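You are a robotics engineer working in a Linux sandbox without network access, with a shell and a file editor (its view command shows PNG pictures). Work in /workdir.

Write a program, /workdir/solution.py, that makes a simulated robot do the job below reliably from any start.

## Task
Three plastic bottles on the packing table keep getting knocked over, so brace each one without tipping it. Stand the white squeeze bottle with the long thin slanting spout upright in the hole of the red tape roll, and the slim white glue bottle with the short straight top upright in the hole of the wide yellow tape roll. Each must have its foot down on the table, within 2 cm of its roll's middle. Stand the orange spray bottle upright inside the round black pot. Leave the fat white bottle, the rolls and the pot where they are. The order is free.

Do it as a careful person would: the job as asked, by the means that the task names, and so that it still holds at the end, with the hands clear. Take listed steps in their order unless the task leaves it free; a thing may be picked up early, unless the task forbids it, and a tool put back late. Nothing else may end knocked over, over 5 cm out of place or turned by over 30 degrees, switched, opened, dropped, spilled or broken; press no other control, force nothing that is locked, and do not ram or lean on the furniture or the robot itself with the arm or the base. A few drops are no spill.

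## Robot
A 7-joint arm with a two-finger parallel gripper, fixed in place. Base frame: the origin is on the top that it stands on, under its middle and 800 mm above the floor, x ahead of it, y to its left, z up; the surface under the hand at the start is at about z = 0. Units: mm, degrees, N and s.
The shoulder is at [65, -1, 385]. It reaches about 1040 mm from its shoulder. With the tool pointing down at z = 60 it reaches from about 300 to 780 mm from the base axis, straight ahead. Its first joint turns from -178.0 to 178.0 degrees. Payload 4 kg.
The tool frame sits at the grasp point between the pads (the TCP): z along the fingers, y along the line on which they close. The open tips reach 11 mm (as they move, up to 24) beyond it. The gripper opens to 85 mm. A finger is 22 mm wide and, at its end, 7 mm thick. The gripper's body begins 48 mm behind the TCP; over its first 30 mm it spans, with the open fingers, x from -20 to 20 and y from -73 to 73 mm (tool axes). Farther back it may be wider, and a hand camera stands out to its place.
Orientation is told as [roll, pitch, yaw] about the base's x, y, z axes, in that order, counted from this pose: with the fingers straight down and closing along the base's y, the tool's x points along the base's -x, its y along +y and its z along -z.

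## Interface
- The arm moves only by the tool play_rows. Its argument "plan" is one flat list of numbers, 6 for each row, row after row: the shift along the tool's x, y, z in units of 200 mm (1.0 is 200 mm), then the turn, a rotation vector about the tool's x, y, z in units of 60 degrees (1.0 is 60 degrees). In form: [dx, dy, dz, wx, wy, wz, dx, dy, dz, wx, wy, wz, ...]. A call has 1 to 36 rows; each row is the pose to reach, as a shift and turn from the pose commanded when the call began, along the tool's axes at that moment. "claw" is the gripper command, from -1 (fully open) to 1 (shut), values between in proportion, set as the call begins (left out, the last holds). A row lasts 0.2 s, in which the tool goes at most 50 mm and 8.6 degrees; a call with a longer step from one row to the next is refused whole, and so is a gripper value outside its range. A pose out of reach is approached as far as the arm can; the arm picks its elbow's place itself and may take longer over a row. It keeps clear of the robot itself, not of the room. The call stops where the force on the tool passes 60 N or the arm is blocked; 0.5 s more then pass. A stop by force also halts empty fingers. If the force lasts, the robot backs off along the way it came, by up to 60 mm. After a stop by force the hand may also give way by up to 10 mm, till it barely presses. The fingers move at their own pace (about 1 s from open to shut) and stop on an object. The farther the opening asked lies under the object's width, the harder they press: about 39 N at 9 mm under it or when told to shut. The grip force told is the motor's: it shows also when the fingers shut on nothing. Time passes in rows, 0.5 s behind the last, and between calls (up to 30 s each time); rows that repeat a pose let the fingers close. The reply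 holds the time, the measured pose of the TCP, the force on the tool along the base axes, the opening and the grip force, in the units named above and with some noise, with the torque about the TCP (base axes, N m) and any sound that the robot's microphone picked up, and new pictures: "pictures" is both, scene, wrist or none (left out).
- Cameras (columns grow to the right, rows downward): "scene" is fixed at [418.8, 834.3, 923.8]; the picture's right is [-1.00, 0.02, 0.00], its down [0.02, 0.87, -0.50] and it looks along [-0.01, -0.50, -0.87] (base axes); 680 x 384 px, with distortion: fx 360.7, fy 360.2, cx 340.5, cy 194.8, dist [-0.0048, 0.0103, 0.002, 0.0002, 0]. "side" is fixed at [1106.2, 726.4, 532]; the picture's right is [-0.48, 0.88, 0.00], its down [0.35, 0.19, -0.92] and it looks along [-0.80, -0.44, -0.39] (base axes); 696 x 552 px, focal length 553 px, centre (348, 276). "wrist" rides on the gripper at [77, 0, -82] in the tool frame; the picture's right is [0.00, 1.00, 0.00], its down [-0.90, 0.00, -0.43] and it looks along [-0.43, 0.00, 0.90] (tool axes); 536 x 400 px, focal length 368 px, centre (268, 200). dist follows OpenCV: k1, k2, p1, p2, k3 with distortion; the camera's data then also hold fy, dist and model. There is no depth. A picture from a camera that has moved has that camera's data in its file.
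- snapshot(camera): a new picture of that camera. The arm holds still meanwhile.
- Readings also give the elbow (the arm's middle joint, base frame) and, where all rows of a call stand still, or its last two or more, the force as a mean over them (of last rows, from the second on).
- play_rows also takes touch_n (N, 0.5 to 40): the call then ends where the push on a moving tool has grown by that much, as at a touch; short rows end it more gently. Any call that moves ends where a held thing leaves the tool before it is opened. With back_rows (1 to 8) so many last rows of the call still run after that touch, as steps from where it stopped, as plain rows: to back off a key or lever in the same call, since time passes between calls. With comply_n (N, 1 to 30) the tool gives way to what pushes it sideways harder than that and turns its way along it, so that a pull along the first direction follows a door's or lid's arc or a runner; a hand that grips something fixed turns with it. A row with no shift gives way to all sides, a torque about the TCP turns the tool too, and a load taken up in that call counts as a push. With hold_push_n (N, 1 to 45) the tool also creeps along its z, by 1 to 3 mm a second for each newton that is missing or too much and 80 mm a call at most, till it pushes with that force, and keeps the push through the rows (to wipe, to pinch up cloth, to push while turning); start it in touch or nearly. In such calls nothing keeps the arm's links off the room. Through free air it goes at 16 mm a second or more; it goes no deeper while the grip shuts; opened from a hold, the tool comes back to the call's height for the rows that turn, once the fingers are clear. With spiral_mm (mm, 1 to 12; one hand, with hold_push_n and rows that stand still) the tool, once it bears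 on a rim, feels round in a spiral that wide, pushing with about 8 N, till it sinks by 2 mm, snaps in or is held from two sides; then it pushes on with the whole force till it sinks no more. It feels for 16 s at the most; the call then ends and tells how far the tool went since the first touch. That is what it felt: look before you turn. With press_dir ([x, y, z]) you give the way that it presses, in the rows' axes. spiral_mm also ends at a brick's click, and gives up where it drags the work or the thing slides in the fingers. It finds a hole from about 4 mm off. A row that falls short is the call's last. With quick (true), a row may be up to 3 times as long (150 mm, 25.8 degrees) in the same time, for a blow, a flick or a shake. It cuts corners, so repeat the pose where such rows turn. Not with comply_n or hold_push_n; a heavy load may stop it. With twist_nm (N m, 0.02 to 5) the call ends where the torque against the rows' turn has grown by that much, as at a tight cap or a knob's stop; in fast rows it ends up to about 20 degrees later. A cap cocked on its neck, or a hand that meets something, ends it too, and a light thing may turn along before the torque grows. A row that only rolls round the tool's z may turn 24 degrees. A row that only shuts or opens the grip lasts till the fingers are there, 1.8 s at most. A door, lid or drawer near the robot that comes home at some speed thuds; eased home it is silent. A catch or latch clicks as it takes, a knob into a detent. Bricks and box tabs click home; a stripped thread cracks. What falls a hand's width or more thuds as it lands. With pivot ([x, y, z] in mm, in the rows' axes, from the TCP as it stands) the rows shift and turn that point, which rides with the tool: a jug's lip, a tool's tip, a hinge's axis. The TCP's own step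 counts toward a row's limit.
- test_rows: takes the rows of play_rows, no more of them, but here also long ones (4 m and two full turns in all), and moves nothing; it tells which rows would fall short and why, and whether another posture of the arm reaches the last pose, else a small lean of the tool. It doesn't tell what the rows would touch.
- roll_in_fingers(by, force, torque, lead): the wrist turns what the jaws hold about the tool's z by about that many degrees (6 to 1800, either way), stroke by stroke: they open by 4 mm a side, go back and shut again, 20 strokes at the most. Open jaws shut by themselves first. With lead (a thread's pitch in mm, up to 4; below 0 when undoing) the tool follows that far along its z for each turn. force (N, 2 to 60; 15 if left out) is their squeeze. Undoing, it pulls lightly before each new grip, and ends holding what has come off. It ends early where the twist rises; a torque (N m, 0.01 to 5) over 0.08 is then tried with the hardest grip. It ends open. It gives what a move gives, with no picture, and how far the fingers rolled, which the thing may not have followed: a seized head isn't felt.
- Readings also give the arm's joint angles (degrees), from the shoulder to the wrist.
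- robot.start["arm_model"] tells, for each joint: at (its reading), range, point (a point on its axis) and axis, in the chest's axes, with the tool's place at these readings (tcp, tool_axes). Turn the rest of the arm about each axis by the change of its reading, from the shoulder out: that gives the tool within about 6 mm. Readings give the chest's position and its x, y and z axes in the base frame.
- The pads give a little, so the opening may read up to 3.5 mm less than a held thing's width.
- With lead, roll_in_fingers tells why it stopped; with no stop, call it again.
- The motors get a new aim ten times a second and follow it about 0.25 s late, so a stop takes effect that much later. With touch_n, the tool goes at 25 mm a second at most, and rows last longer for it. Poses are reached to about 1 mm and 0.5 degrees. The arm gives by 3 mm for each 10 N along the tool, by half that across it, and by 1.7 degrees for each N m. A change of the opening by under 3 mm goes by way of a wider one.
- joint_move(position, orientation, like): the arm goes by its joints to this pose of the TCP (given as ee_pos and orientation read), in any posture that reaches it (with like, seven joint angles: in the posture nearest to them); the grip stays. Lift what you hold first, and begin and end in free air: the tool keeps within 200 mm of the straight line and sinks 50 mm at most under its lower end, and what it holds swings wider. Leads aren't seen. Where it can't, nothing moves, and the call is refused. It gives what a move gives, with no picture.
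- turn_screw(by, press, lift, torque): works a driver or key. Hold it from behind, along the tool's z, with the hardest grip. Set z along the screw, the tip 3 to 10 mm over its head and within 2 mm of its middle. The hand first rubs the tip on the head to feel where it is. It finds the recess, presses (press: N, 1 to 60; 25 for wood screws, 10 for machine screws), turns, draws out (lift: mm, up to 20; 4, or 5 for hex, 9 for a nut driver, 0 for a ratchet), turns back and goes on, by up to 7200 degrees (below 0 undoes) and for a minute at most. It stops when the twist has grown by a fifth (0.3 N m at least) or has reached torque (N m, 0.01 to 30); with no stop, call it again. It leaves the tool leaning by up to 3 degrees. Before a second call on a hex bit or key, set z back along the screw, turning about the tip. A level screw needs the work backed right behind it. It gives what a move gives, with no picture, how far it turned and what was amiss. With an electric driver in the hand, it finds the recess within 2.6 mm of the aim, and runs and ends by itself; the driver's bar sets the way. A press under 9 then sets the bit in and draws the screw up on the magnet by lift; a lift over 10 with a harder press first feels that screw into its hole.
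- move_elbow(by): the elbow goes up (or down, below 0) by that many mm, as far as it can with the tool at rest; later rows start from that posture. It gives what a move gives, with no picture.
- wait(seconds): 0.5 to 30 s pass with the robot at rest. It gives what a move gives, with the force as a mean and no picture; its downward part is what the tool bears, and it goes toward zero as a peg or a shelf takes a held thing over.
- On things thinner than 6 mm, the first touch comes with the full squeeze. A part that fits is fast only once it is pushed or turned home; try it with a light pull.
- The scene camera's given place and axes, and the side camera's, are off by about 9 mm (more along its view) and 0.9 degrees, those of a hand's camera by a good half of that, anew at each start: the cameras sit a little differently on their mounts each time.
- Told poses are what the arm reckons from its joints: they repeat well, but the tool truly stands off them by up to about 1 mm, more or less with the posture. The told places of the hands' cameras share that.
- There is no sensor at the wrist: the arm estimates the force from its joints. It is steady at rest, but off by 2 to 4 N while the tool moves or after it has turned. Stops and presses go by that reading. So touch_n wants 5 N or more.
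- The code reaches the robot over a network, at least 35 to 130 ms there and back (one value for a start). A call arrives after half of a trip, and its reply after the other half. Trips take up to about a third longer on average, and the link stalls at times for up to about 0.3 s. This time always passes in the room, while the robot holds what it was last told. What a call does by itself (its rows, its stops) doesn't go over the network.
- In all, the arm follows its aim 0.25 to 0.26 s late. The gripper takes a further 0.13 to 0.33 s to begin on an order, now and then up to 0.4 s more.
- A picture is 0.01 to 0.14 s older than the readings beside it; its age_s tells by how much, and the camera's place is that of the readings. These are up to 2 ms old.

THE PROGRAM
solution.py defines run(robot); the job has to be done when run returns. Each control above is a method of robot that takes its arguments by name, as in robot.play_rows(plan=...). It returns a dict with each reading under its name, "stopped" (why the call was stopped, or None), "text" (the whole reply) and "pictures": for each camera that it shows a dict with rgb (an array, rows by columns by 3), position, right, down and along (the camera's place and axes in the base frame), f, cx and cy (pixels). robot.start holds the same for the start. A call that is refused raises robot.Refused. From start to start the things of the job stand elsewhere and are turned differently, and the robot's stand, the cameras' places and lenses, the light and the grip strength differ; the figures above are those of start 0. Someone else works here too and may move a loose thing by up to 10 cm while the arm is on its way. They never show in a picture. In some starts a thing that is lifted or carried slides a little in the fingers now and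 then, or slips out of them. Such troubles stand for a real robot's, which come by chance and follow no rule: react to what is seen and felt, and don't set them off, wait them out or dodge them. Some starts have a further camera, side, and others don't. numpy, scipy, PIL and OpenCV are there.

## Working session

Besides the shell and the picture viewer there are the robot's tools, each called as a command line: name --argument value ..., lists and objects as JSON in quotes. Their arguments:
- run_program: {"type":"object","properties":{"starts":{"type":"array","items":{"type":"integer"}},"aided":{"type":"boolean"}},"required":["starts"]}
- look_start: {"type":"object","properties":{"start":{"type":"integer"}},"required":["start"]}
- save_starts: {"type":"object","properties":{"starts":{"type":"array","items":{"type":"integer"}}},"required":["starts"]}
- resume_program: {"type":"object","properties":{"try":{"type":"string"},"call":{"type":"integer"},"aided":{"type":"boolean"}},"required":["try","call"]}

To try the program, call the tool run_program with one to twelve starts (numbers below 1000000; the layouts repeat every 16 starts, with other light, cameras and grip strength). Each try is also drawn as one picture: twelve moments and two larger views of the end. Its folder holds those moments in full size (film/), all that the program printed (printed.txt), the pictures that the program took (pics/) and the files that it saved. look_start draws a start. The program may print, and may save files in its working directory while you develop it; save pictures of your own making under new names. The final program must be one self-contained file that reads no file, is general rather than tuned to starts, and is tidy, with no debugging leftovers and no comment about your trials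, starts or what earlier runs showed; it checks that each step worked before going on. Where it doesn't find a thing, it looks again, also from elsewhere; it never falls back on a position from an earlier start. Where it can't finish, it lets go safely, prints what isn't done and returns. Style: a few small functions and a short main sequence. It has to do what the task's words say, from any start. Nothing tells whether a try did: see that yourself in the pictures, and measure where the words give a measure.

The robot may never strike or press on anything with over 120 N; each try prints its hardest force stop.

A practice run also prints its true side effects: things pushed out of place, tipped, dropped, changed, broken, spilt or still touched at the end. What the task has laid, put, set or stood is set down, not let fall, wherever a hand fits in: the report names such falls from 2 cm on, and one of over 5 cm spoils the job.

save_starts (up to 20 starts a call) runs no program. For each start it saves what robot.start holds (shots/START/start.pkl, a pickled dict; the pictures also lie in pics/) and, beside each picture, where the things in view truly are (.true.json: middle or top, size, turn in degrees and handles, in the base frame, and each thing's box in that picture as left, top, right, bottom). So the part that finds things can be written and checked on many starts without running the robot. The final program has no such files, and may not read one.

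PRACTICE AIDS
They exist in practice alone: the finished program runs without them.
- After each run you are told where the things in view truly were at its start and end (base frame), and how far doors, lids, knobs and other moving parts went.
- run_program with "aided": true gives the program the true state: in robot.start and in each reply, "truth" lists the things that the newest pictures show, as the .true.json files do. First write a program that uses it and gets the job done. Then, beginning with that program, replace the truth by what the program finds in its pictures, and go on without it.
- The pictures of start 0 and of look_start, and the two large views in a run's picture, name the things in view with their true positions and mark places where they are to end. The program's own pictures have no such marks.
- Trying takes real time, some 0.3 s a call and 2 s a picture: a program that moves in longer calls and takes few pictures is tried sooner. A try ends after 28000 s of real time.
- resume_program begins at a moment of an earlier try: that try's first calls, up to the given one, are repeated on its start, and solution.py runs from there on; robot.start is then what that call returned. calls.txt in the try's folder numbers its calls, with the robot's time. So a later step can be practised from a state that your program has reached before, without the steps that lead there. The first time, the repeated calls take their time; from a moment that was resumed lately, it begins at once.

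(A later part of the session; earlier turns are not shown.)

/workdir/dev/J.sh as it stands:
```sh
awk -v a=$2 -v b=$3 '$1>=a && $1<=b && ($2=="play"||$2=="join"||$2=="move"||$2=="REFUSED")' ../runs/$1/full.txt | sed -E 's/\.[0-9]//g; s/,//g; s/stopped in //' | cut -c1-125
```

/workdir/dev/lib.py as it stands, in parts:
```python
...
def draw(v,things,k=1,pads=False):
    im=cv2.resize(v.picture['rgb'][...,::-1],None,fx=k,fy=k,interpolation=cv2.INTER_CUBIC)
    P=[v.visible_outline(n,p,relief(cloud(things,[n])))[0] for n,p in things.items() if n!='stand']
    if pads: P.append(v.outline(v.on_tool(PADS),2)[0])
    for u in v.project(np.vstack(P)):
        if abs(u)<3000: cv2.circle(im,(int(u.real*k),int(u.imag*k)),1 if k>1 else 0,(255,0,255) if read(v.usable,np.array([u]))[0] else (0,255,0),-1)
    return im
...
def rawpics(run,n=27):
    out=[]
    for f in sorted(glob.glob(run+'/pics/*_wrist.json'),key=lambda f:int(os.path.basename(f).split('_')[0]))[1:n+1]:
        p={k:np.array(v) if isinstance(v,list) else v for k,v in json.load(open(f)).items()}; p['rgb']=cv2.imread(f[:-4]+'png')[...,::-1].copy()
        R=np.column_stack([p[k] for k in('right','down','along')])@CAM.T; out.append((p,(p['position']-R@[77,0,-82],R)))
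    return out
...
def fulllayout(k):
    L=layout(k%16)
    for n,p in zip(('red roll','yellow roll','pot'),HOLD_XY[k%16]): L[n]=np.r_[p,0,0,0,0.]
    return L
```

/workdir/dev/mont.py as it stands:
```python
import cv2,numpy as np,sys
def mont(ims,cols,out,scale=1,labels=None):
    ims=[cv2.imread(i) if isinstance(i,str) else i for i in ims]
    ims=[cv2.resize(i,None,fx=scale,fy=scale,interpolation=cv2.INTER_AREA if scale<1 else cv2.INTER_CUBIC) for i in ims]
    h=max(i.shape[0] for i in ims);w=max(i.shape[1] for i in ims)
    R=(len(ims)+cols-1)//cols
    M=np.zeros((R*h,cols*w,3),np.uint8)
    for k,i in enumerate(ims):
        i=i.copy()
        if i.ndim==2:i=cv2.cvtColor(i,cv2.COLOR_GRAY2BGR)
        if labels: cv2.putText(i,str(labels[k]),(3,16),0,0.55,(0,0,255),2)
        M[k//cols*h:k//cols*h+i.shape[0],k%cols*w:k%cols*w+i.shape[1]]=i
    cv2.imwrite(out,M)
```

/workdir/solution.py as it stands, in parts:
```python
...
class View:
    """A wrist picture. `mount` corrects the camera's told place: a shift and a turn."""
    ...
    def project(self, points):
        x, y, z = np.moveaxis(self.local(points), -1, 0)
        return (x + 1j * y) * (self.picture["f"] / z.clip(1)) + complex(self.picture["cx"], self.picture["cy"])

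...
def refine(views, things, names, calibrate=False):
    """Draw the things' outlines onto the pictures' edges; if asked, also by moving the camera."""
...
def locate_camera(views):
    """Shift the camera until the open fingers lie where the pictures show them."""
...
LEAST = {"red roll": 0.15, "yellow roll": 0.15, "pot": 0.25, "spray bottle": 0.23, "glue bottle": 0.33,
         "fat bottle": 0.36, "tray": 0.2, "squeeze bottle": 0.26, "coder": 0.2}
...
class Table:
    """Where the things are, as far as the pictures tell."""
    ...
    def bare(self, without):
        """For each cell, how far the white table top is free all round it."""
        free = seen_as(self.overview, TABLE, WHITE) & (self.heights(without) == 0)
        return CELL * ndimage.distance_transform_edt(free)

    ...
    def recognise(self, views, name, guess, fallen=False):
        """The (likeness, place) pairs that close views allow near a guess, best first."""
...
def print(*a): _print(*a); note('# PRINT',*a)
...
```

run_program --starts '[1000,325,322,327,302,392,338,398,358,319]'

```text
start 1000: the program ran to its end; ended at 1245 s after 286 calls; force stops 0; side effects: none; picture: runs/030_start1000/film.png
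truly, at the start (base frame, mm): wash bottle middle [489.0, 635.0, 102.0], turned 5.0 degrees; packing table middle [1089.0, 509.0, -400.0], turned -135.0 degrees; glue bottle middle [754.0, 65.0, 68.0], turned -63.0 degrees; small spray bottle middle [854.0, 157.0, 112.0], turned 150.0 degrees; slop pot top [252.0, 223.0, 4.0], turned 76.0 degrees; tape roll middle [307.0, 436.0, 24.0], turned -135.0 degrees; hand coder middle [439.0, 113.0, 103.0], turned -135.0 degrees; slop pot middle [252.0, 223.0, 50.0], turned 76.0 degrees; alcohol bottle middle [544.0, 544.0, 103.0], turned -135.0 degrees; roll of packing tape middle [540.0, 310.0, 25.0], turned -135.0 degrees; sorting tray middle [619.0, 541.0, 58.0], turned -135.0 degrees
truly, at the end (base frame, mm): wash bottle middle [288.0, 440.0, 94.0], turned -20.0 degrees; packing table middle [1089.0, 509.0, -400.0], turned -135.0 degrees; glue bottle middle [542.0, 308.0, 68.0], turned -87.0 degrees; small spray bottle middle [246.0, 231.0, 116.0], turned -59.0 degrees; small spray bottle trigger middle [230.0, 257.0, 184.0], turned to -0.0 degrees (shut 0.0, open 20.0); hand coder middle [439.0, 113.0, 103.0], turned -135.0 degrees; tape roll middle [307.0, 436.0, 24.0], turned -135.0 degrees; slop pot middle [252.0, 223.0, 50.0], turned 76.0 degrees; alcohol bottle middle [544.0, 544.0, 103.0], turned -135.0 degrees; roll of packing tape middle [540.0, 310.0, 25.0], turned -135.0 degrees
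truly, parts that move: small spray bottle trigger turns from 0 (shut) to 20 (open) degrees: -0 at the start, -0 to -0 on the way, -0 at the end
spray bottle: stopped in row 8: the held thing left the tool
spray bottle: stopped in row 8: the held thing left the tool
spray bottle: the hand did not arrive

start 325: the program ran to its end; ended at 1120 s after 276 calls; force stops 0; side effects: none; picture: runs/030_start325/film.png
truly, at the start (base frame, mm): wash bottle middle [418.0, 705.0, 102.0], turned 5.0 degrees; packing table middle [1018.0, 580.0, -400.0], turned -135.0 degrees; glue bottle middle [793.0, 81.0, 68.0], turned -171.0 degrees; small spray bottle middle [654.0, 295.0, 112.0], turned 28.0 degrees; tape roll middle [366.0, 477.0, 24.0], turned -135.0 degrees; slop pot middle [149.0, 312.0, 50.0], turned -67.0 degrees; alcohol bottle middle [474.0, 615.0, 103.0], turned -135.0 degrees; hand coder middle [368.0, 183.0, 103.0], turned -135.0 degrees; sorting tray middle [548.0, 612.0, 58.0], turned -135.0 degrees; small spray bottle trigger middle [627.0, 280.0, 180.0], turned to -0.0 degrees (shut 0.0, open 20.0)
truly, at the end (base frame, mm): wash bottle middle [347.0, 468.0, 94.0], turned 23.0 degrees; packing table middle [1018.0, 580.0, -400.0], turned -135.0 degrees; glue bottle middle [532.0, 229.0, 68.0], turned 155.0 degrees; small spray bottle middle [155.0, 308.0, 116.0], turned 137.0 degrees; small spray bottle trigger middle [178.0, 287.0, 184.0], turned to -0.0 degrees (shut 0.0, open 20.0); hand coder middle [368.0, 183.0, 103.0], turned -135.0 degrees; roll of packing tape middle [532.0, 228.0, 25.0], turned -135.0 degrees; slop pot middle [149.0, 312.0, 50.0], turned -67.0 degrees; tape roll middle [366.0, 477.0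, 24.0], turned -135.0 degrees
truly, parts that move: small spray bottle trigger turns from 0 (shut) to 20 (open) degrees: -0 at the start, -0 to -0 on the way, -0 at the end
spray bottle: stopped in row 7: the held thing left the tool
glue bottle: stopped in row 8: the held thing left the tool

start 322: the program ran to its end; ended at 869 s after 202 calls; force stops 0; side effects: none; picture: runs/030_start322/film.png
truly, at the start (base frame, mm): wash bottle middle [524.0, 670.0, 102.0], turned 5.0 degrees; packing table middle [1124.0, 545.0, -400.0], turned -135.0 degrees; glue bottle middle [630.0, 55.0, 68.0], turned 156.0 degrees; small spray bottle middle [920.0, 243.0, 112.0], turned 101.0 degrees; slop pot top [252.0, 444.0, 4.0], turned -79.0 degrees; hand coder middle [474.0, 148.0, 103.0], turned -135.0 degrees; tape roll middle [556.0, 254.0, 24.0], turned -135.0 degrees; slop pot middle [252.0, 444.0, 50.0], turned -79.0 degrees
truly, at the end (base frame, mm): wash bottle middle [539.0, 266.0, 94.0], turned -38.0 degrees; packing table middle [1124.0, 545.0, -400.0], turned -135.0 degrees; glue bottle middle [750.0, 265.0, 68.0], turned 130.0 degrees; small spray bottle middle [248.0, 461.0, 116.0], turned -78.0 degrees; alcohol bottle middle [580.0, 580.0, 103.0], turned -135.0 degrees; hand coder middle [474.0, 148.0, 103.0], turned -135.0 degrees; tape roll middle [556.0, 254.0, 24.0], turned -135.0 degrees; sorting tray middle [654.0, 576.0, 58.0], turned -135.0 degrees; roll of packing tape middle [749.0, 265.0, 25.0], turned -135.0 degrees; small spray bottle trigger middle [242.0, 491.0, 184.0], turned to -0.0 degrees (shut 0.0, open 20.0)
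truly, parts that move: small spray bottle trigger turns from 0 (shut) to 20 (open) degrees: -0 at the start, -0 to -0 on the way, -0 at the end

start 327: the program ran to its end; ended at 871 s after 206 calls; force stops 0; side effects: none; picture: runs/030_start327/film.png
truly, at the start (base frame, mm): wash bottle middle [418.0, 705.0, 102.0], turned 5.0 degrees; packing table middle [1018.0, 580.0, -400.0], turned -135.0 degrees; glue bottle middle [613.0, 96.0, 68.0], turned -67.0 degrees; small spray bottle middle [743.0, 122.0, 112.0], turned 51.0 degrees; hand coder middle [368.0, 183.0, 103.0], turned -135.0 degrees; slop pot middle [20.0, 320.0, 50.0], turned 15.0 degrees; tape roll middle [274.0, 516.0, 24.0], turned -135.0 degrees
truly, at the end (base frame, mm): wash bottle middle [288.0, 499.0, 94.0], turned 133.0 degrees; packing table middle [1018.0, 580.0, -400.0], turned -135.0 degrees; glue bottle middle [554.0, 237.0, 68.0], turned -15.0 degrees; small spray bottle middle [27.0, 315.0, 116.0], turned 160.0 degrees; hand coder middle [368.0, 183.0, 103.0], turned -135.0 degrees; small spray bottle trigger middle [56.0, 304.0, 184.0], turned to -0.0 degrees (shut 0.0, open 20.0); roll of packing tape middle [552.0, 237.0, 25.0], turned -135.0 degrees; tape roll middle [274.0, 516.0, 24.0], turned -135.0 degrees; alcohol bottle middle [474.0, 615.0, 103.0], turned -135.0 degrees
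truly, parts that move: small spray bottle trigger turns from 0 (shut) to 20 (open) degrees: -0 at the start, -0 to -0 on the way, -0 at the end

start 302: the program ran to its end; ended at 1059 s after 219 calls; force stops 0; side effects: none; picture: runs/030_start302/film.png
truly, at the start (base frame, mm): wash bottle middle [795.0, 153.0, 102.0], turned -40.0 degrees; packing table middle [1130.0, -360.0, -400.0], turned 180.0 degrees; glue bottle middle [572.0, -536.0, 68.0], turned 31.0 degrees; small spray bottle middle [873.0, -286.0, 112.0], turned 111.0 degrees; slop pot top [411.0, 57.0, 4.0], turned -45.0 degrees; hand coder middle [390.0, -181.0, 103.0], turned 180.0 degrees; roll of packing tape middle [542.0, -367.0, 25.0], turned 180.0 degrees; slop pot middle [411.0, 57.0, 50.0], turned -45.0 degrees; tape roll middle [619.0, -37.0, 24.0], turned 180.0 degrees
truly, at the end (base frame, mm): wash bottle middle [618.0, -19.0, 94.0], turned -101.0 degrees; packing table middle [1130.0, -360.0, -400.0], turned 180.0 degrees; glue bottle middle [542.0, -364.0, 68.0], turned 18.0 degrees; small spray bottle middle [419.0, 51.0, 116.0], turned 135.0 degrees; hand coder middle [390.0, -181.0, 103.0], turned 180.0 degrees; small spray bottle trigger middle [441.0, 29.0, 184.0], turned to -0.0 degrees (shut 0.0, open 20.0); roll of packing tape middle [542.0, -367.0, 25.0], turned -180.0 degrees; tape roll middle [614.0, -37.0, 24.0], turned -180.0 degrees; slop pot middle [411.0, 57.0, 50.0], turned -45.0 degrees
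truly, parts that move: small spray bottle trigger turns from 0 (shut) to 20 (open) degrees: -0 at the start, -0 to -0 on the way, -0 at the end
squeeze bottle: the fingers do not hold the bottle as they should

start 392: the program ran to its end; ended at 837 s after 207 calls; force stops 0; side effects: none; picture: runs/030_start392/film.png
truly, at the start (base frame, mm): wash bottle middle [489.0, 635.0, 102.0], turned 5.0 degrees; packing table middle [1089.0, 509.0, -400.0], turned -135.0 degrees; glue bottle middle [754.0, 65.0, 68.0], turned -63.0 degrees; small spray bottle middle [854.0, 157.0, 112.0], turned 150.0 degrees; slop pot top [252.0, 223.0, 4.0], turned 76.0 degrees; tape roll middle [307.0, 436.0, 24.0], turned -135.0 degrees; slop pot middle [252.0, 223.0, 50.0], turned 76.0 degrees; hand coder middle [439.0, 113.0, 103.0], turned -135.0 degrees
truly, at the end (base frame, mm): wash bottle middle [288.0, 441.0, 94.0], turned -19.0 degrees; packing table middle [1089.0, 509.0, -400.0], turned -135.0 degrees; glue bottle middle [541.0, 310.0, 68.0], turned -54.0 degrees; small spray bottle middle [261.0, 222.0, 116.0], turned 157.0 degrees; small spray bottle trigger middle [289.0, 210.0, 184.0], turned to -0.0 degrees (shut 0.0, open 20.0); hand coder middle [439.0, 113.0, 103.0], turned -135.0 degrees; tape roll middle [307.0, 436.0, 24.0], turned -135.0 degrees; slop pot middle [252.0, 223.0, 50.0], turned 76.0 degrees; alcohol bottle middle [544.0, 545.0, 103.0], turned -135.0 degrees; roll of packing tape middle [540.0, 310.0, 25.0], turned -135.0 degrees
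truly, parts that move: small spray bottle trigger turns from 0 (shut) to 20 (open) degrees: -0 at the start, -0 to -0 on the way, -0 at the end

start 338: the program ran to its end; ended at 967 s after 224 calls; force stops 0; side effects: none; picture: runs/030_start338/film.png
truly, at the start (base frame, mm): wash bottle middle [524.0, 670.0, 102.0], turned 5.0 degrees; packing table middle [1124.0, 545.0, -400.0], turned -135.0 degrees; glue bottle middle [630.0, 55.0, 68.0], turned 156.0 degrees; small spray bottle middle [920.0, 243.0, 112.0], turned 101.0 degrees; slop pot top [252.0, 444.0, 4.0], turned -79.0 degrees; coiled green belt middle [665.0, -269.0, 10.0], turned -135.0 degrees; hand coder middle [474.0, 148.0, 103.0], turned -135.0 degrees; tape roll middle [556.0, 254.0, 24.0], turned -135.0 degrees
truly, at the end (base frame, mm): wash bottle middle [541.0, 271.0, 94.0], turned -44.0 degrees; packing table middle [1124.0, 545.0, -400.0], turned -135.0 degrees; glue bottle middle [749.0, 265.0, 68.0], turned 129.0 degrees; small spray bottle middle [266.0, 450.0, 116.0], turned -159.0 degrees; hand coder middle [474.0, 148.0, 103.0], turned -135.0 degrees; tape roll middle [556.0, 254.0, 24.0], turned -135.0 degrees; small spray bottle trigger middle [295.0, 461.0, 184.0], turned to -0.0 degrees (shut 0.0, open 20.0); alcohol bottle middle [580.0, 580.0, 103.0], turned -135.0 degrees; roll of packing tape middle [749.0, 265.0, 25.0], turned -135.0 degrees; sorting tray middle [654.0, 576.0, 58.0], turned -135.0 degrees
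truly, parts that move: small spray bottle trigger turns from 0 (shut) to 20 (open) degrees: -0 at the start, -0 to -0 on the way, -0 at the end
spray bottle: stopped in row 8: the held thing left the tool

start 398: the program ran to its end; ended at 901 s after 180 calls; force stops 0; side effects: none; picture: runs/030_start398/film.png
truly, at the start (base frame, mm): wash bottle middle [795.0, 153.0, 102.0], turned -40.0 degrees; packing table middle [1130.0, -360.0, -400.0], turned 180.0 degrees; glue bottle middle [572.0, -536.0, 68.0], turned 31.0 degrees; small spray bottle middle [873.0, -286.0, 112.0], turned 111.0 degrees; slop pot top [411.0, 57.0, 4.0], turned -45.0 degrees; hand coder middle [390.0, -181.0, 103.0], turned 180.0 degrees; roll of packing tape middle [542.0, -367.0, 25.0], turned 180.0 degrees; tape roll middle [619.0, -37.0, 24.0], turned 180.0 degrees; slop pot middle [411.0, 57.0, 50.0], turned -45.0 degrees; small spray bottle trigger middle [884.0, -315.0, 180.0], turned to -0.0 degrees (shut 0.0, open 20.0)
truly, at the end (base frame, mm): wash bottle middle [602.0, -28.0, 94.0], turned -28.0 degrees; packing table middle [1130.0, -360.0, -400.0], turned 180.0 degrees; glue bottle middle [541.0, -367.0, 68.0], turned 22.0 degrees; small spray bottle middle [418.0, 50.0, 116.0], turned 135.0 degrees; hand coder middle [390.0, -181.0, 103.0], turned 180.0 degrees; small spray bottle trigger middle [440.0, 28.0, 184.0], turned to -0.0 degrees (shut 0.0, open 20.0); tape roll middle [619.0, -37.0, 24.0], turned 180.0 degrees; roll of packing tape middle [542.0, -367.0, 25.0], turned 180.0 degrees; slop pot middle [411.0, 57.0, 50.0], turned -45.0 degrees; alcohol bottle middle [770.0, 50.0, 103.0], turned 180.0 degrees
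truly, parts that move: small spray bottle trigger turns from 0 (shut) to 20 (open) degrees: -0 at the start, -0 to -0 on the way, -0 at the end

start 358: the program ran to its end; ended at 869 s after 213 calls; force stops 0; side effects: none; picture: runs/030_start358/film.png
truly, at the start (base frame, mm): wash bottle middle [418.0, 705.0, 102.0], turned 5.0 degrees; packing table middle [1018.0, 580.0, -400.0], turned -135.0 degrees; glue bottle middle [725.0, 173.0, 68.0], turned -70.0 degrees; small spray bottle middle [778.0, 436.0, 112.0], turned 52.0 degrees; slop pot top [133.0, 368.0, 4.0], turned 8.0 degrees; slop pot middle [133.0, 368.0, 50.0], turned 8.0 degrees; tape roll middle [308.0, 542.0, 24.0], turned -135.0 degrees; roll of packing tape middle [401.0, 446.0, 25.0], turned -135.0 degrees; hand coder middle [368.0, 183.0, 103.0], turned -135.0 degrees
truly, at the end (base frame, mm): wash bottle middle [286.0, 544.0, 94.0], turned -4.0 degrees; packing table middle [1018.0, 580.0, -400.0], turned -135.0 degrees; glue bottle middle [401.0, 448.0, 68.0], turned -50.0 degrees; small spray bottle middle [139.0, 362.0, 116.0], turned 133.0 degrees; small spray bottle trigger middle [160.0, 340.0, 184.0], turned to -0.0 degrees (shut 0.0, open 20.0); slop pot middle [133.0, 368.0, 50.0], turned 8.0 degrees; hand coder middle [368.0, 183.0, 103.0], turned -135.0 degrees; tape roll middle [308.0, 542.0, 24.0], turned -135.0 degrees; roll of packing tape middle [401.0, 446.0, 25.0], turned -135.0 degrees; alcohol bottle middle [474.0, 615.0, 103.0], turned -135.0 degrees
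truly, parts that move: small spray bottle trigger turns from 0 (shut) to 20 (open) degrees: -0 at the start, -0 to -0 on the way, -0 at the end

start 319: the program ran to its end; ended at 779 s after 192 calls; force stops 0; side effects: none; picture: runs/030_start319/film.png
truly, at the start (base frame, mm): wash bottle middle [454.0, 670.0, 102.0], turned 5.0 degrees; packing table middle [1053.0, 545.0, -400.0], turned -135.0 degrees; glue bottle middle [561.0, 48.0, 68.0], turned 163.0 degrees; small spray bottle middle [771.0, 229.0, 112.0], turned -138.0 degrees; hand coder middle [404.0, 148.0, 103.0], turned -135.0 degrees; roll of packing tape middle [619.0, 227.0, 25.0], turned -135.0 degrees; small spray bottle trigger middle [793.0, 249.0, 180.0], turned to -0.0 degrees (shut 0.0, open 20.0); coiled green belt middle [594.0, -269.0, 10.0], turned -135.0 degrees
truly, at the end (base frame, mm): wash bottle middle [327.0, 412.0, 94.0], turned -1.0 degrees; packing table middle [1053.0, 545.0, -400.0], turned -135.0 degrees; glue bottle middle [618.0, 228.0, 68.0], turned 134.0 degrees; small spray bottle middle [177.0, 272.0, 116.0], turned -42.0 degrees; hand coder middle [404.0, 148.0, 103.0], turned -135.0 degrees; small spray bottle trigger middle [154.0, 293.0, 184.0], turned to -0.0 degrees (shut 0.0, open 20.0); tape roll middle [347.0, 411.0, 24.0], turned -135.0 degrees; roll of packing tape middle [619.0, 227.0, 25.0], turned -135.0 degrees; alcohol bottle middle [509.0, 580.0, 103.0], turned -135.0 degrees; slop pot middle [182.0, 265.0, 50.0], turned -61.0 degrees; sorting tray middle [583.0, 576.0, 58.0], turned -135.0 degrees
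truly, parts that move: small spray bottle trigger turns from 0 (shut) to 20 (open) degrees: -0 at the start, -0 to -0 on the way, -0 at the end
```

```bash
cd /workdir/dev; cat p[1-9]_*.py > ../solution.py; mkdir -p old/r030; cp p[1-9]_*.py old/r030; python ev.py ../runs/030_start1000 ../runs/030_start302; for r in 1000:"did not arrive" 302:"do not hold"; do k=${r%%:*}; n=$(python ev.py ../runs/030_start$k | grep "${r#*:}" | awk '{print $2}'); echo; bash J.sh 030_start$k $((n-11)) $n; done; grep "plan_grasp sp" ../runs/030_start1000/full.txt | tail -2 | cut -c28-200
```

```text
== ../runs/030_start1000
  291.4 67 surveyed
  519.8 124 SLIP [752.2, 204.2, 255.9]
  524.0 126 PRINT spray bottle: stopped in row 8: the held thing left the tool
  703.6 150 plan spray bottle ((148, 16, 36, 27, 74), [780, -43, 37, -117, -20, 5], [698, -235, 152, -81, 74, 0])
  730.1 157 SLIP [781.1, -42.9, 156.5]
  734.5 159 PRINT spray bottle: stopped in row 8: the held thing left the tool
  845.3 176 plan spray bottle ((148, 16, 36, 27, 74), [783, -52, 35, -115, -21, 6], [698, -235, 152, -81, 74, 0])
  878.5 186 park spray bottle None 0.6s
  881.5 188 PRINT spray bottle: the hand did not arrive
== ../runs/030_start302
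  308.4 60 surveyed
  408.6 86 park squeeze bottle None 0.7s
  411.6 88 PRINT squeeze bottle: the fingers do not hold the bottle as they sho

178 join 863 [760 -76 369] [-14 51 0 35 -19 82 -98] [-0 -1 -3] 84 0 
179 play 865 [761 -76 119] [-15 63 -1 57 -23 50 -85] [-0 -1 -1] 36 0 
181 play 867 [781 -51 34] [-12 73 -1 52 -24 46 -86] [0 -2 -0] 36 0 
182 play 869 [781 -52 34] [-12 73 -1 51 -24 46 -86] [0 -0 -1] 32 31 
183 play 872 [716 -110 249] [-2 53 11 51 -5 71 -95] [1 -0 -8] 32 31 
184 play 875 [679 -198 183] [9 59 26 65 14 56 -100] [-4 -2 14] 32 31 
185 play 876 [676 -212 183] [14 62 31 67 19 54 -103] [-0 0 -9] 32 31 
186 play 878 [675 -213 165] [14 64 32 67 19 53 -104] [0 0 -0] 32 31 row 3: the force on the tool changed by as much as was as
187 play 879 [675 -213 166] [14 64 32 67 19 53 -104] [-0 -0 1] 36 0 
188 play 881 [675 -150 230] [20 59 32 65 19 62 -104] [1 0 -0] 36 0 

77 play 397 [610 -16 263] [29 47 3 124 -66 -66 5] [3 2 -4] 5 34 
78 play 398 [595 8 259] [37 54 3 117 -81 -74 8] [3 1 -4] 5 34 
79 play 399 [561 41 255] [44 60 2 109 -95 -83 10] [3 -0 -5] 5 34 
80 play 400 [546 54 252] [46 62 2 107 -100 -86 10] [4 0 -6] 5 34 
81 play 401 [548 53 195] [46 71 2 102 -99 -87 5] [2 2 5] 5 34 
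82 play 402 [548 53 195] [46 71 2 102 -100 -86 6] [-0 1 3] 5 34 row 2: the force on the tool changed by as much as was aske
83 play 404 [548 53 195] [46 70 2 102 -100 -86 6] [-1 0 1] 5 34 row 2: the force on the tool changed by as much as was aske
84 play 405 [547 53 195] [46 70 2 102 -100 -86 6] [-0 -0 1] 5 34 row 2: the force on the tool changed by as much as was aske
85 play 406 [548 53 195] [46 70 2 103 -100 -85 7] [1 -1 -2] 48 0 
86 play 408 [547 53 160] [46 75 2 100 -100 -85 5] [0 1 3] 48 0 
87 play 409 [547 53 160] [46 75 2 100 -100 -85 5] [0 -0 3] 48 0 
88 play 411 [495 127 165] [54 75 -2 96 -109 -91 7] [-0 1 3] 48 0 
Hold(height=208, depth=6, opening=85, width=23, tilt=30, lift=42, sag=18), np.float64(-27.58854856391006), np.float64(-22.8265306195853)] 0.8s
Hold(height=208, depth=6, opening=85, width=23, tilt=30, lift=42, sag=18), np.float64(-5.136894783705493), np.float64(121.3043657846651)] 1.1s
```

```bash
cd /workdir; grep -n "open(\|pickle\|truth\|practice\|import os" solution.py; awk 'length>120' solution.py; wc -l solution.py; md5sum solution.py
```

```text
1141 solution.py
d4e1201df93a254e5d5f383f875628e3  solution.py
```

run_program --starts '[496,497,499,500,501,503,505,506,507,508,509,510]'

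```text
start 496: the program ran to its end; ended at 871 s after 222 calls; force stops 0; side effects: none; picture: runs/031_start496/film.png
truly, at the start (base frame, mm): wash bottle middle [454.0, 670.0, 102.0], turned 5.0 degrees; packing table middle [1053.0, 545.0, -400.0], turned -135.0 degrees; glue bottle middle [767.0, 197.0, 68.0], turned 61.0 degrees; small spray bottle middle [612.0, 169.0, 112.0], turned 133.0 degrees; hand coder middle [404.0, 148.0, 103.0], turned -135.0 degrees; small spray bottle trigger middle [633.0, 147.0, 180.0], turned to -0.0 degrees (shut 0.0, open 20.0); roll of packing tape middle [441.0, 407.0, 25.0], turned -135.0 degrees; slop pot middle [198.0, 247.0, 50.0], turned -120.0 degrees; tape roll middle [231.0, 405.0, 24.0], turned -135.0 degrees; alcohol bottle middle [509.0, 580.0, 103.0], turned -135.0 degrees; sorting tray middle [583.0, 576.0, 58.0], turned -135.0 degrees
truly, at the end (base frame, mm): wash bottle middle [250.0, 397.0, 94.0], turned 157.0 degrees; packing table middle [1053.0, 545.0, -400.0], turned -135.0 degrees; glue bottle middle [440.0, 410.0, 68.0], turned 146.0 degrees; small spray bottle middle [206.0, 243.0, 116.0], turned 159.0 degrees; small spray bottle trigger middle [234.0, 232.0, 184.0], turned to -0.0 degrees (shut 0.0, open 20.0); tape roll middle [231.0, 405.0, 24.0], turned -135.0 degrees; hand coder middle [404.0, 148.0, 103.0], turned -135.0 degrees; slop pot middle [198.0, 247.0, 50.0], turned -120.0 degrees; roll of packing tape middle [441.0, 407.0, 25.0], turned -135.0 degrees; alcohol bottle middle [509.0, 580.0, 103.0], turned -135.0 degrees
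truly, parts that move: small spray bottle trigger turns from 0 (shut) to 20 (open) degrees: -0 at the start, -0 to -0 on the way, -0 at the end
glue bottle: stopped in row 9: the held thing left the tool

start 497: the program ran to its end; ended at 841 s after 205 calls; force stops 0; side effects: none; picture: runs/031_start497/film.png
truly, at the start (base frame, mm): wash bottle middle [454.0, 812.0, 102.0], turned 5.0 degrees; packing table middle [1053.0, 686.0, -400.0], turned -135.0 degrees; glue bottle middle [774.0, 79.0, 68.0], turned 125.0 degrees; small spray bottle middle [747.0, 372.0, 112.0], turned 159.0 degrees; coiled green belt middle [594.0, -127.0, 10.0], turned -135.0 degrees; hand coder middle [404.0, 289.0, 103.0], turned -135.0 degrees; small spray bottle trigger middle [776.0, 361.0, 180.0], turned to -0.0 degrees (shut 0.0, open 20.0)
truly, at the end (base frame, mm): wash bottle middle [262.0, 633.0, 94.0], turned 34.0 degrees; packing table middle [1053.0, 686.0, -400.0], turned -135.0 degrees; glue bottle middle [463.0, 383.0, 68.0], turned -98.0 degrees; small spray bottle middle [207.0, 284.0, 116.0], turned 172.0 degrees; small spray bottle trigger middle [237.0, 280.0, 184.0], turned to -0.0 degrees (shut 0.0, open 20.0); hand coder middle [404.0, 289.0, 103.0], turned -135.0 degrees; slop pot middle [199.0, 286.0, 50.0], turned -98.0 degrees; roll of packing tape middle [462.0, 384.0, 25.0], turned -135.0 degrees; tape roll middle [279.0, 646.0, 24.0], turned -135.0 degrees
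truly, parts that move: small spray bottle trigger turns from 0 (shut) to 20 (open) degrees: -0 at the start, -0 to -0 on the way, -0 at the end

start 499: the program ran to its end; ended at 860 s after 207 calls; force stops 0; side effects: none; picture: runs/031_start499/film.png
truly, at the start (base frame, mm): wash bottle middle [489.0, 705.0, 102.0], turned 5.0 degrees; packing table middle [1089.0, 580.0, -400.0], turned -135.0 degrees; glue bottle middle [958.0, 80.0, 68.0], turned -149.0 degrees; small spray bottle middle [891.0, 454.0, 112.0], turned 143.0 degrees; coiled green belt middle [629.0, -233.0, 10.0], turned -135.0 degrees; hand coder middle [439.0, 183.0, 103.0], turned -135.0 degrees
truly, at the end (base frame, mm): wash bottle middle [265.0, 547.0, 94.0], turned -12.0 degrees; packing table middle [1089.0, 580.0, -400.0], turned -135.0 degrees; glue bottle middle [446.0, 320.0, 68.0], turned 147.0 degrees; small spray bottle middle [253.0, 204.0, 116.0], turned 139.0 degrees; small spray bottle trigger middle [277.0, 184.0, 184.0], turned to -0.0 degrees (shut 0.0, open 20.0); hand coder middle [439.0, 183.0, 103.0], turned -135.0 degrees; slop pot middle [242.0, 211.0, 50.0], turned -116.0 degrees; roll of packing tape middle [445.0, 318.0, 25.0], turned -135.0 degrees; tape roll middle [285.0, 540.0, 24.0], turned -135.0 degrees
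truly, parts that move: small spray bottle trigger turns from 0 (shut) to 20 (open) degrees: -0 at the start, -0 to -0 on the way, -0 at the end

start 500: the program ran to its end; ended at 1055 s after 266 calls; force stops 0; side effects: none; picture: runs/031_start500/film.png
truly, at the start (base frame, mm): wash bottle middle [454.0, 670.0, 102.0], turned 5.0 degrees; packing table middle [1053.0, 545.0, -400.0], turned -135.0 degrees; glue bottle middle [692.0, 316.0, 68.0], turned -173.0 degrees; small spray bottle middle [651.0, 156.0, 112.0], turned -131.0 degrees; hand coder middle [404.0, 148.0, 103.0], turned -135.0 degrees; tape roll middle [399.0, 393.0, 24.0], turned -135.0 degrees; small spray bottle trigger middle [671.0, 179.0, 180.0], turned to -0.0 degrees (shut 0.0, open 20.0); roll of packing tape middle [553.0, 290.0, 25.0], turned -135.0 degrees; alcohol bottle middle [509.0, 580.0, 103.0], turned -135.0 degrees
truly, at the end (base frame, mm): wash bottle middle [375.0, 391.0, 94.0], turned 5.0 degrees; packing table middle [1053.0, 545.0, -400.0], turned -135.0 degrees; glue bottle middle [552.0, 290.0, 68.0], turned 149.0 degrees; small spray bottle middle [-5.0, 299.0, 116.0], turned -7.0 degrees; hand coder middle [404.0, 148.0, 103.0], turned -135.0 degrees; tape roll middle [399.0, 393.0, 24.0], turned -135.0 degrees; roll of packing tape middle [553.0, 290.0, 25.0], turned -135.0 degrees; alcohol bottle middle [509.0, 580.0, 103.0], turned -135.0 degrees; small spray bottle trigger middle [-36.0, 302.0, 184.0], turned to -0.0 degrees (shut 0.0, open 20.0)
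truly, parts that move: small spray bottle trigger turns from 0 (shut) to 20 (open) degrees: -0 at the start, -0 to -0 on the way, -0 at the end
squeeze bottle: stopped in row 8: the held thing left the tool
spray bottle: stopped in row 9: the held thing left the tool

start 501: the program ran to its end; ended at 971 s after 238 calls; force stops 0; side effects: none; picture: runs/031_start501/film.png
truly, at the start (base frame, mm): wash bottle middle [418.0, 705.0, 102.0], turned 5.0 degrees; packing table middle [1018.0, 580.0, -400.0], turned -135.0 degrees; glue bottle middle [793.0, 81.0, 68.0], turned -171.0 degrees; small spray bottle middle [654.0, 295.0, 112.0], turned 28.0 degrees; slop pot top [149.0, 312.0, 4.0], turned -67.0 degrees; tape roll middle [366.0, 477.0, 24.0], turned -135.0 degrees; hand coder middle [368.0, 183.0, 103.0], turned -135.0 degrees; slop pot middle [149.0, 312.0, 50.0], turned -67.0 degrees; alcohol bottle middle [474.0, 615.0, 103.0], turned -135.0 degrees; small spray bottle trigger middle [627.0, 280.0, 180.0], turned to -0.0 degrees (shut 0.0, open 20.0); sorting tray middle [548.0, 612.0, 58.0], turned -135.0 degrees; roll of packing tape middle [532.0, 228.0, 25.0], turned -135.0 degrees
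truly, at the end (base frame, mm): wash bottle middle [349.0, 469.0, 94.0], turned 24.0 degrees; packing table middle [1018.0, 580.0, -400.0], turned -135.0 degrees; glue bottle middle [529.0, 232.0, 68.0], turned 151.0 degrees; small spray bottle middle [159.0, 307.0, 116.0], turned 137.0 degrees; small spray bottle trigger middle [182.0, 286.0, 184.0], turned to -0.0 degrees (shut 0.0, open 20.0); hand coder middle [368.0, 183.0, 103.0], turned -135.0 degrees; slop pot middle [149.0, 312.0, 50.0], turned -67.0 degrees; roll of packing tape middle [531.0, 228.0, 25.0], turned -135.0 degrees; tape roll middle [366.0, 477.0, 24.0], turned -135.0 degrees
truly, parts that move: small spray bottle trigger turns from 0 (shut) to 20 (open) degrees: -0 at the start, -0 to -0 on the way, -0 at the end
spray bottle: stopped in row 8: the held thing left the tool

start 503: the program ran to its end; ended at 869 s after 210 calls; force stops 0; side effects: none; picture: runs/031_start503/film.png
truly, at the start (base frame, mm): wash bottle middle [418.0, 705.0, 102.0], turned 5.0 degrees; packing table middle [1018.0, 580.0, -400.0], turned -135.0 degrees; glue bottle middle [613.0, 95.0, 68.0], turned -67.0 degrees; small spray bottle middle [743.0, 121.0, 112.0], turned 51.0 degrees; hand coder middle [368.0, 183.0, 103.0], turned -135.0 degrees; tape roll middle [274.0, 515.0, 24.0], turned -135.0 degrees; roll of packing tape middle [552.0, 237.0, 25.0], turned -135.0 degrees; alcohol bottle middle [474.0, 615.0, 103.0], turned -135.0 degrees; slop pot middle [20.0, 320.0, 50.0], turned 15.0 degrees; sorting tray middle [548.0, 612.0, 58.0], turned -135.0 degrees
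truly, at the end (base frame, mm): wash bottle middle [287.0, 498.0, 94.0], turned 133.0 degrees; packing table middle [1018.0, 580.0, -400.0], turned -135.0 degrees; glue bottle middle [552.0, 237.0, 68.0], turned -6.0 degrees; small spray bottle middle [26.0, 315.0, 116.0], turned 161.0 degrees; hand coder middle [368.0, 183.0, 103.0], turned -135.0 degrees; small spray bottle trigger middle [55.0, 305.0, 184.0], turned to -0.0 degrees (shut 0.0, open 20.0); roll of packing tape middle [552.0, 237.0, 25.0], turned -135.0 degrees; tape roll middle [274.0, 515.0, 24.0], turned -135.0 degrees; alcohol bottle middle [474.0, 615.0, 103.0], turned -135.0 degrees
truly, parts that move: small spray bottle trigger turns from 0 (shut) to 20 (open) degrees: -0 at the start, -0 to -0 on the way, -0 at the end

start 505: the program ran to its end; ended at 2068 s after 447 calls; force stops 0; side effects: wash bottle tipped; wash bottle was dropped, not set down; picture: runs/031_start505/film.png
truly, at the start (base frame, mm): wash bottle middle [489.0, 635.0, 102.0], turned 5.0 degrees; packing table middle [1089.0, 509.0, -400.0], turned -135.0 degrees; glue bottle middle [653.0, 40.0, 68.0], turned 41.0 degrees; small spray bottle middle [849.0, 46.0, 112.0], turned 126.0 degrees; slop pot top [300.0, 488.0, 4.0], turned 83.0 degrees; hand coder middle [439.0, 113.0, 103.0], turned -135.0 degrees; tape roll middle [223.0, 332.0, 24.0], turned -135.0 degrees; slop pot middle [300.0, 488.0, 50.0], turned 83.0 degrees; roll of packing tape middle [478.0, 216.0, 25.0], turned -135.0 degrees; alcohol bottle middle [544.0, 545.0, 103.0], turned -135.0 degrees
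truly, at the end (base frame, mm): wash bottle middle [538.0, 628.0, 53.0], turned 120.0 degrees; packing table middle [1089.0, 509.0, -400.0], turned -135.0 degrees; glue bottle middle [478.0, 218.0, 68.0], turned -89.0 degrees; small spray bottle middle [308.0, 495.0, 116.0], turned -134.0 degrees; hand coder middle [439.0, 113.0, 103.0], turned -135.0 degrees; small spray bottle trigger middle [329.0, 517.0, 184.0], turned to -0.0 degrees (shut 0.0, open 20.0); tape roll middle [223.0, 332.0, 24.0], turned -135.0 degrees; roll of packing tape middle [478.0, 216.0, 25.0], turned -135.0 degrees; slop pot middle [300.0, 488.0, 50.0], turned 83.0 degrees
truly, parts that move: small spray bottle trigger turns from 0 (shut) to 20 (open) degrees: -0 at the start, -0 to -0 on the way, -0 at the end
squeeze bottle: stopped in row 12: the held thing left the tool
squeeze bottle: the hand has no room
spray bottle: stopped in row 7: the held thing left the tool
spray bottle: stopped in row 7: the held thing left the tool
spray bottle: stopped in row 17: the held thing left the tool
spray bottle: stopped in row 8: the held thing left the tool
squeeze bottle: the hand has no room
squeeze bottle: the hand has no room
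Not done: the squeeze bottle does not stand in the red roll.

start 506: the program ran to its end; ended at 905 s after 216 calls; force stops 0; side effects: none; picture: runs/031_start506/film.png
truly, at the start (base frame, mm): wash bottle middle [454.0, 670.0, 102.0], turned 5.0 degrees; packing table middle [1053.0, 545.0, -400.0], turned -135.0 degrees; glue bottle middle [945.0, 17.0, 68.0], turned -57.0 degrees; small spray bottle middle [743.0, 350.0, 112.0], turned -67.0 degrees; tape roll middle [313.0, 503.0, 24.0], turned -135.0 degrees; slop pot middle [184.0, 410.0, 50.0], turned -140.0 degrees; alcohol bottle middle [509.0, 580.0, 103.0], turned -135.0 degrees; hand coder middle [404.0, 148.0, 103.0], turned -135.0 degrees; sorting tray middle [583.0, 576.0, 58.0], turned -135.0 degrees; roll of packing tape middle [538.0, 210.0, 25.0], turned -135.0 degrees; small spray bottle trigger middle [731.0, 378.0, 180.0], turned to -0.0 degrees (shut 0.0, open 20.0)
truly, at the end (base frame, mm): wash bottle middle [293.0, 504.0, 94.0], turned -5.0 degrees; packing table middle [1053.0, 545.0, -400.0], turned -135.0 degrees; glue bottle middle [537.0, 211.0, 68.0], turned -88.0 degrees; small spray bottle middle [179.0, 417.0, 116.0], turned -62.0 degrees; hand coder middle [404.0, 148.0, 103.0], turned -135.0 degrees; small spray bottle trigger middle [165.0, 444.0, 184.0], turned to -0.0 degrees (shut 0.0, open 20.0); roll of packing tape middle [538.0, 210.0, 25.0], turned -135.0 degrees; slop pot middle [184.0, 410.0, 50.0], turned -140.0 degrees; tape roll middle [313.0, 503.0, 24.0], turned -135.0 degrees
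truly, parts that move: small spray bottle trigger turns from 0 (shut) to 20 (open) degrees: -0 at the start, -0 to -0 on the way, -0 at the end

start 507: the program ran to its end; ended at 862 s after 200 calls; force stops 0; side effects: none; picture: runs/031_start507/film.png
truly, at the start (base frame, mm): wash bottle middle [489.0, 705.0, 102.0], turned 5.0 degrees; packing table middle [1089.0, 580.0, -400.0], turned -135.0 degrees; glue bottle middle [600.0, 48.0, 68.0], turned 24.0 degrees; small spray bottle middle [668.0, 205.0, 112.0], turned -106.0 degrees; hand coder middle [439.0, 183.0, 103.0], turned -135.0 degrees; tape roll middle [360.0, 450.0, 24.0], turned -135.0 degrees; slop pot middle [152.0, 392.0, 50.0], turned -52.0 degrees; small spray bottle trigger middle [677.0, 234.0, 180.0], turned to -0.0 degrees (shut 0.0, open 20.0); alcohol bottle middle [544.0, 615.0, 103.0], turned -135.0 degrees
truly, at the end (base frame, mm): wash bottle middle [341.0, 450.0, 94.0], turned -6.0 degrees; packing table middle [1089.0, 580.0, -400.0], turned -135.0 degrees; glue bottle middle [782.0, 266.0, 68.0], turned 9.0 degrees; small spray bottle middle [146.0, 398.0, 116.0], turned -58.0 degrees; alcohol bottle middle [544.0, 615.0, 103.0], turned -135.0 degrees; hand coder middle [439.0, 183.0, 103.0], turned -135.0 degrees; roll of packing tape middle [783.0, 267.0, 25.0], turned -135.0 degrees; sorting tray middle [619.0, 612.0, 58.0], turned -135.0 degrees
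truly, parts that move: small spray bottle trigger turns from 0 (shut) to 20 (open) degrees: -0 at the start, -0 to -0 on the way, -0 at the end

start 508: the program ran to its end; ended at 854 s after 205 calls; force stops 0; side effects: none; picture: runs/031_start508/film.png
truly, at the start (base frame, mm): wash bottle middle [489.0, 635.0, 102.0], turned 5.0 degrees; packing table middle [1089.0, 509.0, -400.0], turned -135.0 degrees; glue bottle middle [752.0, 157.0, 68.0], turned 166.0 degrees; small spray bottle middle [857.0, 348.0, 112.0], turned 62.0 degrees; slop pot top [385.0, 405.0, 4.0], turned -113.0 degrees; hand coder middle [439.0, 113.0, 103.0], turned -135.0 degrees; slop pot middle [385.0, 405.0, 50.0], turned -113.0 degrees; roll of packing tape middle [545.0, 199.0, 25.0], turned -135.0 degrees; alcohol bottle middle [544.0, 545.0, 103.0], turned -135.0 degrees; tape roll middle [267.0, 200.0, 24.0], turned -135.0 degrees; small spray bottle trigger middle [842.0, 321.0, 180.0], turned to -0.0 degrees (shut 0.0, open 20.0); sorting tray middle [619.0, 541.0, 58.0], turned -135.0 degrees
truly, at the end (base frame, mm): wash bottle middle [251.0, 210.0, 94.0], turned -36.0 degrees; packing table middle [1089.0, 509.0, -400.0], turned -135.0 degrees; glue bottle middle [545.0, 199.0, 68.0], turned -86.0 degrees; small spray bottle middle [383.0, 395.0, 116.0], turned 78.0 degrees; small spray bottle trigger middle [376.0, 365.0, 184.0], turned to -0.0 degrees (shut 0.0, open 20.0); hand coder middle [439.0, 113.0, 103.0], turned -135.0 degrees; slop pot middle [385.0, 405.0, 50.0], turned -113.0 degrees; tape roll middle [267.0, 200.0, 24.0], turned -135.0 degrees; roll of packing tape middle [545.0, 199.0, 25.0], turned -135.0 degrees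; alcohol bottle middle [544.0, 545.0, 103.0], turned -135.0 degrees
truly, parts that move: small spray bottle trigger turns from 0 (shut) to 20 (open) degrees: -0 at the start, -0 to -0 on the way, -0 at the end

start 509: the program ran to its end; ended at 847 s after 212 calls; force stops 0; side effects: none; picture: runs/031_start509/film.png
truly, at the start (base frame, mm): wash bottle middle [454.0, 741.0, 102.0], turned 5.0 degrees; packing table middle [1054.0, 615.0, -400.0], turned -135.0 degrees; glue bottle middle [798.0, 155.0, 68.0], turned 111.0 degrees; small spray bottle middle [780.0, 298.0, 112.0], turned -19.0 degrees; slop pot top [24.0, 376.0, 4.0], turned -140.0 degrees; hand coder middle [404.0, 219.0, 103.0], turned -135.0 degrees; small spray bottle trigger middle [751.0, 308.0, 180.0], turned to -0.0 degrees (shut 0.0, open 20.0); roll of packing tape middle [502.0, 362.0, 25.0], turned -135.0 degrees; tape roll middle [390.0, 552.0, 24.0], turned -135.0 degrees
truly, at the end (base frame, mm): wash bottle middle [371.0, 543.0, 94.0], turned 21.0 degrees; packing table middle [1054.0, 615.0, -400.0], turned -135.0 degrees; glue bottle middle [502.0, 361.0, 68.0], turned 85.0 degrees; small spray bottle middle [30.0, 371.0, 116.0], turned 150.0 degrees; hand coder middle [404.0, 219.0, 103.0], turned -135.0 degrees; small spray bottle trigger middle [57.0, 356.0, 184.0], turned to -0.0 degrees (shut 0.0, open 20.0); tape roll middle [390.0, 552.0, 24.0], turned -135.0 degrees; roll of packing tape middle [502.0, 362.0, 25.0], turned -135.0 degrees; alcohol bottle middle [509.0, 651.0, 103.0], turned -135.0 degrees; slop pot middle [24.0, 376.0, 50.0], turned -140.0 degrees
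truly, parts that move: small spray bottle trigger turns from 0 (shut) to 20 (open) degrees: -0 at the start, -0 to -0 on the way, -0 at the end

start 510: the program ran to its end; ended at 1443 s after 291 calls; force stops 0; side effects: none; picture: runs/031_start510/film.png
truly, at the start (base frame, mm): wash bottle middle [795.0, 153.0, 102.0], turned -40.0 degrees; packing table middle [1130.0, -360.0, -400.0], turned 180.0 degrees; glue bottle middle [572.0, -536.0, 68.0], turned 31.0 degrees; small spray bottle middle [873.0, -286.0, 112.0], turned 111.0 degrees; slop pot top [411.0, 57.0, 4.0], turned -45.0 degrees; slop pot middle [411.0, 57.0, 50.0], turned -45.0 degrees
truly, at the end (base frame, mm): wash bottle middle [625.0, -57.0, 94.0], turned 108.0 degrees; packing table middle [1130.0, -360.0, -400.0], turned 180.0 degrees; glue bottle middle [541.0, -368.0, 68.0], turned 22.0 degrees; small spray bottle middle [415.0, 52.0, 116.0], turned 135.0 degrees; hand coder middle [390.0, -181.0, 103.0], turned 180.0 degrees; small spray bottle trigger middle [437.0, 30.0, 184.0], turned to -0.0 degrees (shut 0.0, open 20.0); roll of packing tape middle [542.0, -367.0, 25.0], turned 180.0 degrees; tape roll middle [619.0, -37.0, 24.0], turned 180.0 degrees; slop pot middle [411.0, 57.0, 50.0], turned -45.0 degrees
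truly, parts that move: small spray bottle trigger turns from 0 (shut) to 20 (open) degrees: -0 at the start, -0 to -0 on the way, -0 at the end
squeeze bottle: the fingers do not hold the bottle as they should
squeeze bottle: stopped in row 9: the held thing left the tool
```

```bash
cd /workdir/dev; export OMP_NUM_THREADS=1 OPENBLAS_NUM_THREADS=1; mkdir -p old/r031; cp p[1-9]_*.py ../solution.py old/r031; cat > t52.py <<'E'
from lib import *
m=np.zeros(6); V=[View(p,t,85,m) for p,t in rawpics('../runs/031_start505',46)]; T=Table(None); T.overview=V[:9]; T.things=fulllayout(505); n='squeeze bottle'
locate_camera(V[:9]); ex=[k for k in LEAST if k not in('tray','coder')]
for _ in range(2): refine(V[:27],T.things,ex,calibrate=True)
refine(V[21:23],T.things,['tray'])
ix=[i for i in range(32,46) if abs(V[i].project(np.array([520,620,60]))-(268+172j))<110]; print(ix)
views=[V[i] for i in ix[:4]]; v,p=T.recognise(views,n,T.things[n],True)[0]; T.things[n]=p; refine(views,T.things,[n]); print(v,p)
f='fat bottle'; print(T.things[f]); T.things[f]=T.recognise(views,f,T.things[f])[0][1]; refine(views,T.things,[f]); print(T.things[f],T.things['tray'])
pickle.dump((T.things,T.bare(n)),open('case505.pkl','wb'))
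cv2.imwrite('/tmp/a.png',np.hstack([draw(v,{k:T.things[k] for k in(n,'stand')})[40:320,90:450] for v in views[:3]]))
E
python t52.py
```

```text
[34, 35, 36, 37, 38, 39, 42, 43]
0.46979246364419625 [449.4 590.9  35.7  30.5  90.5 213.1]
[543.6 546.3   8.    0.2   0.    0. ]
[544.1 547.7   8.    3.7   0.    0. ] [ 619.5  542.6    0.  -134.8    0.     0. ]
```

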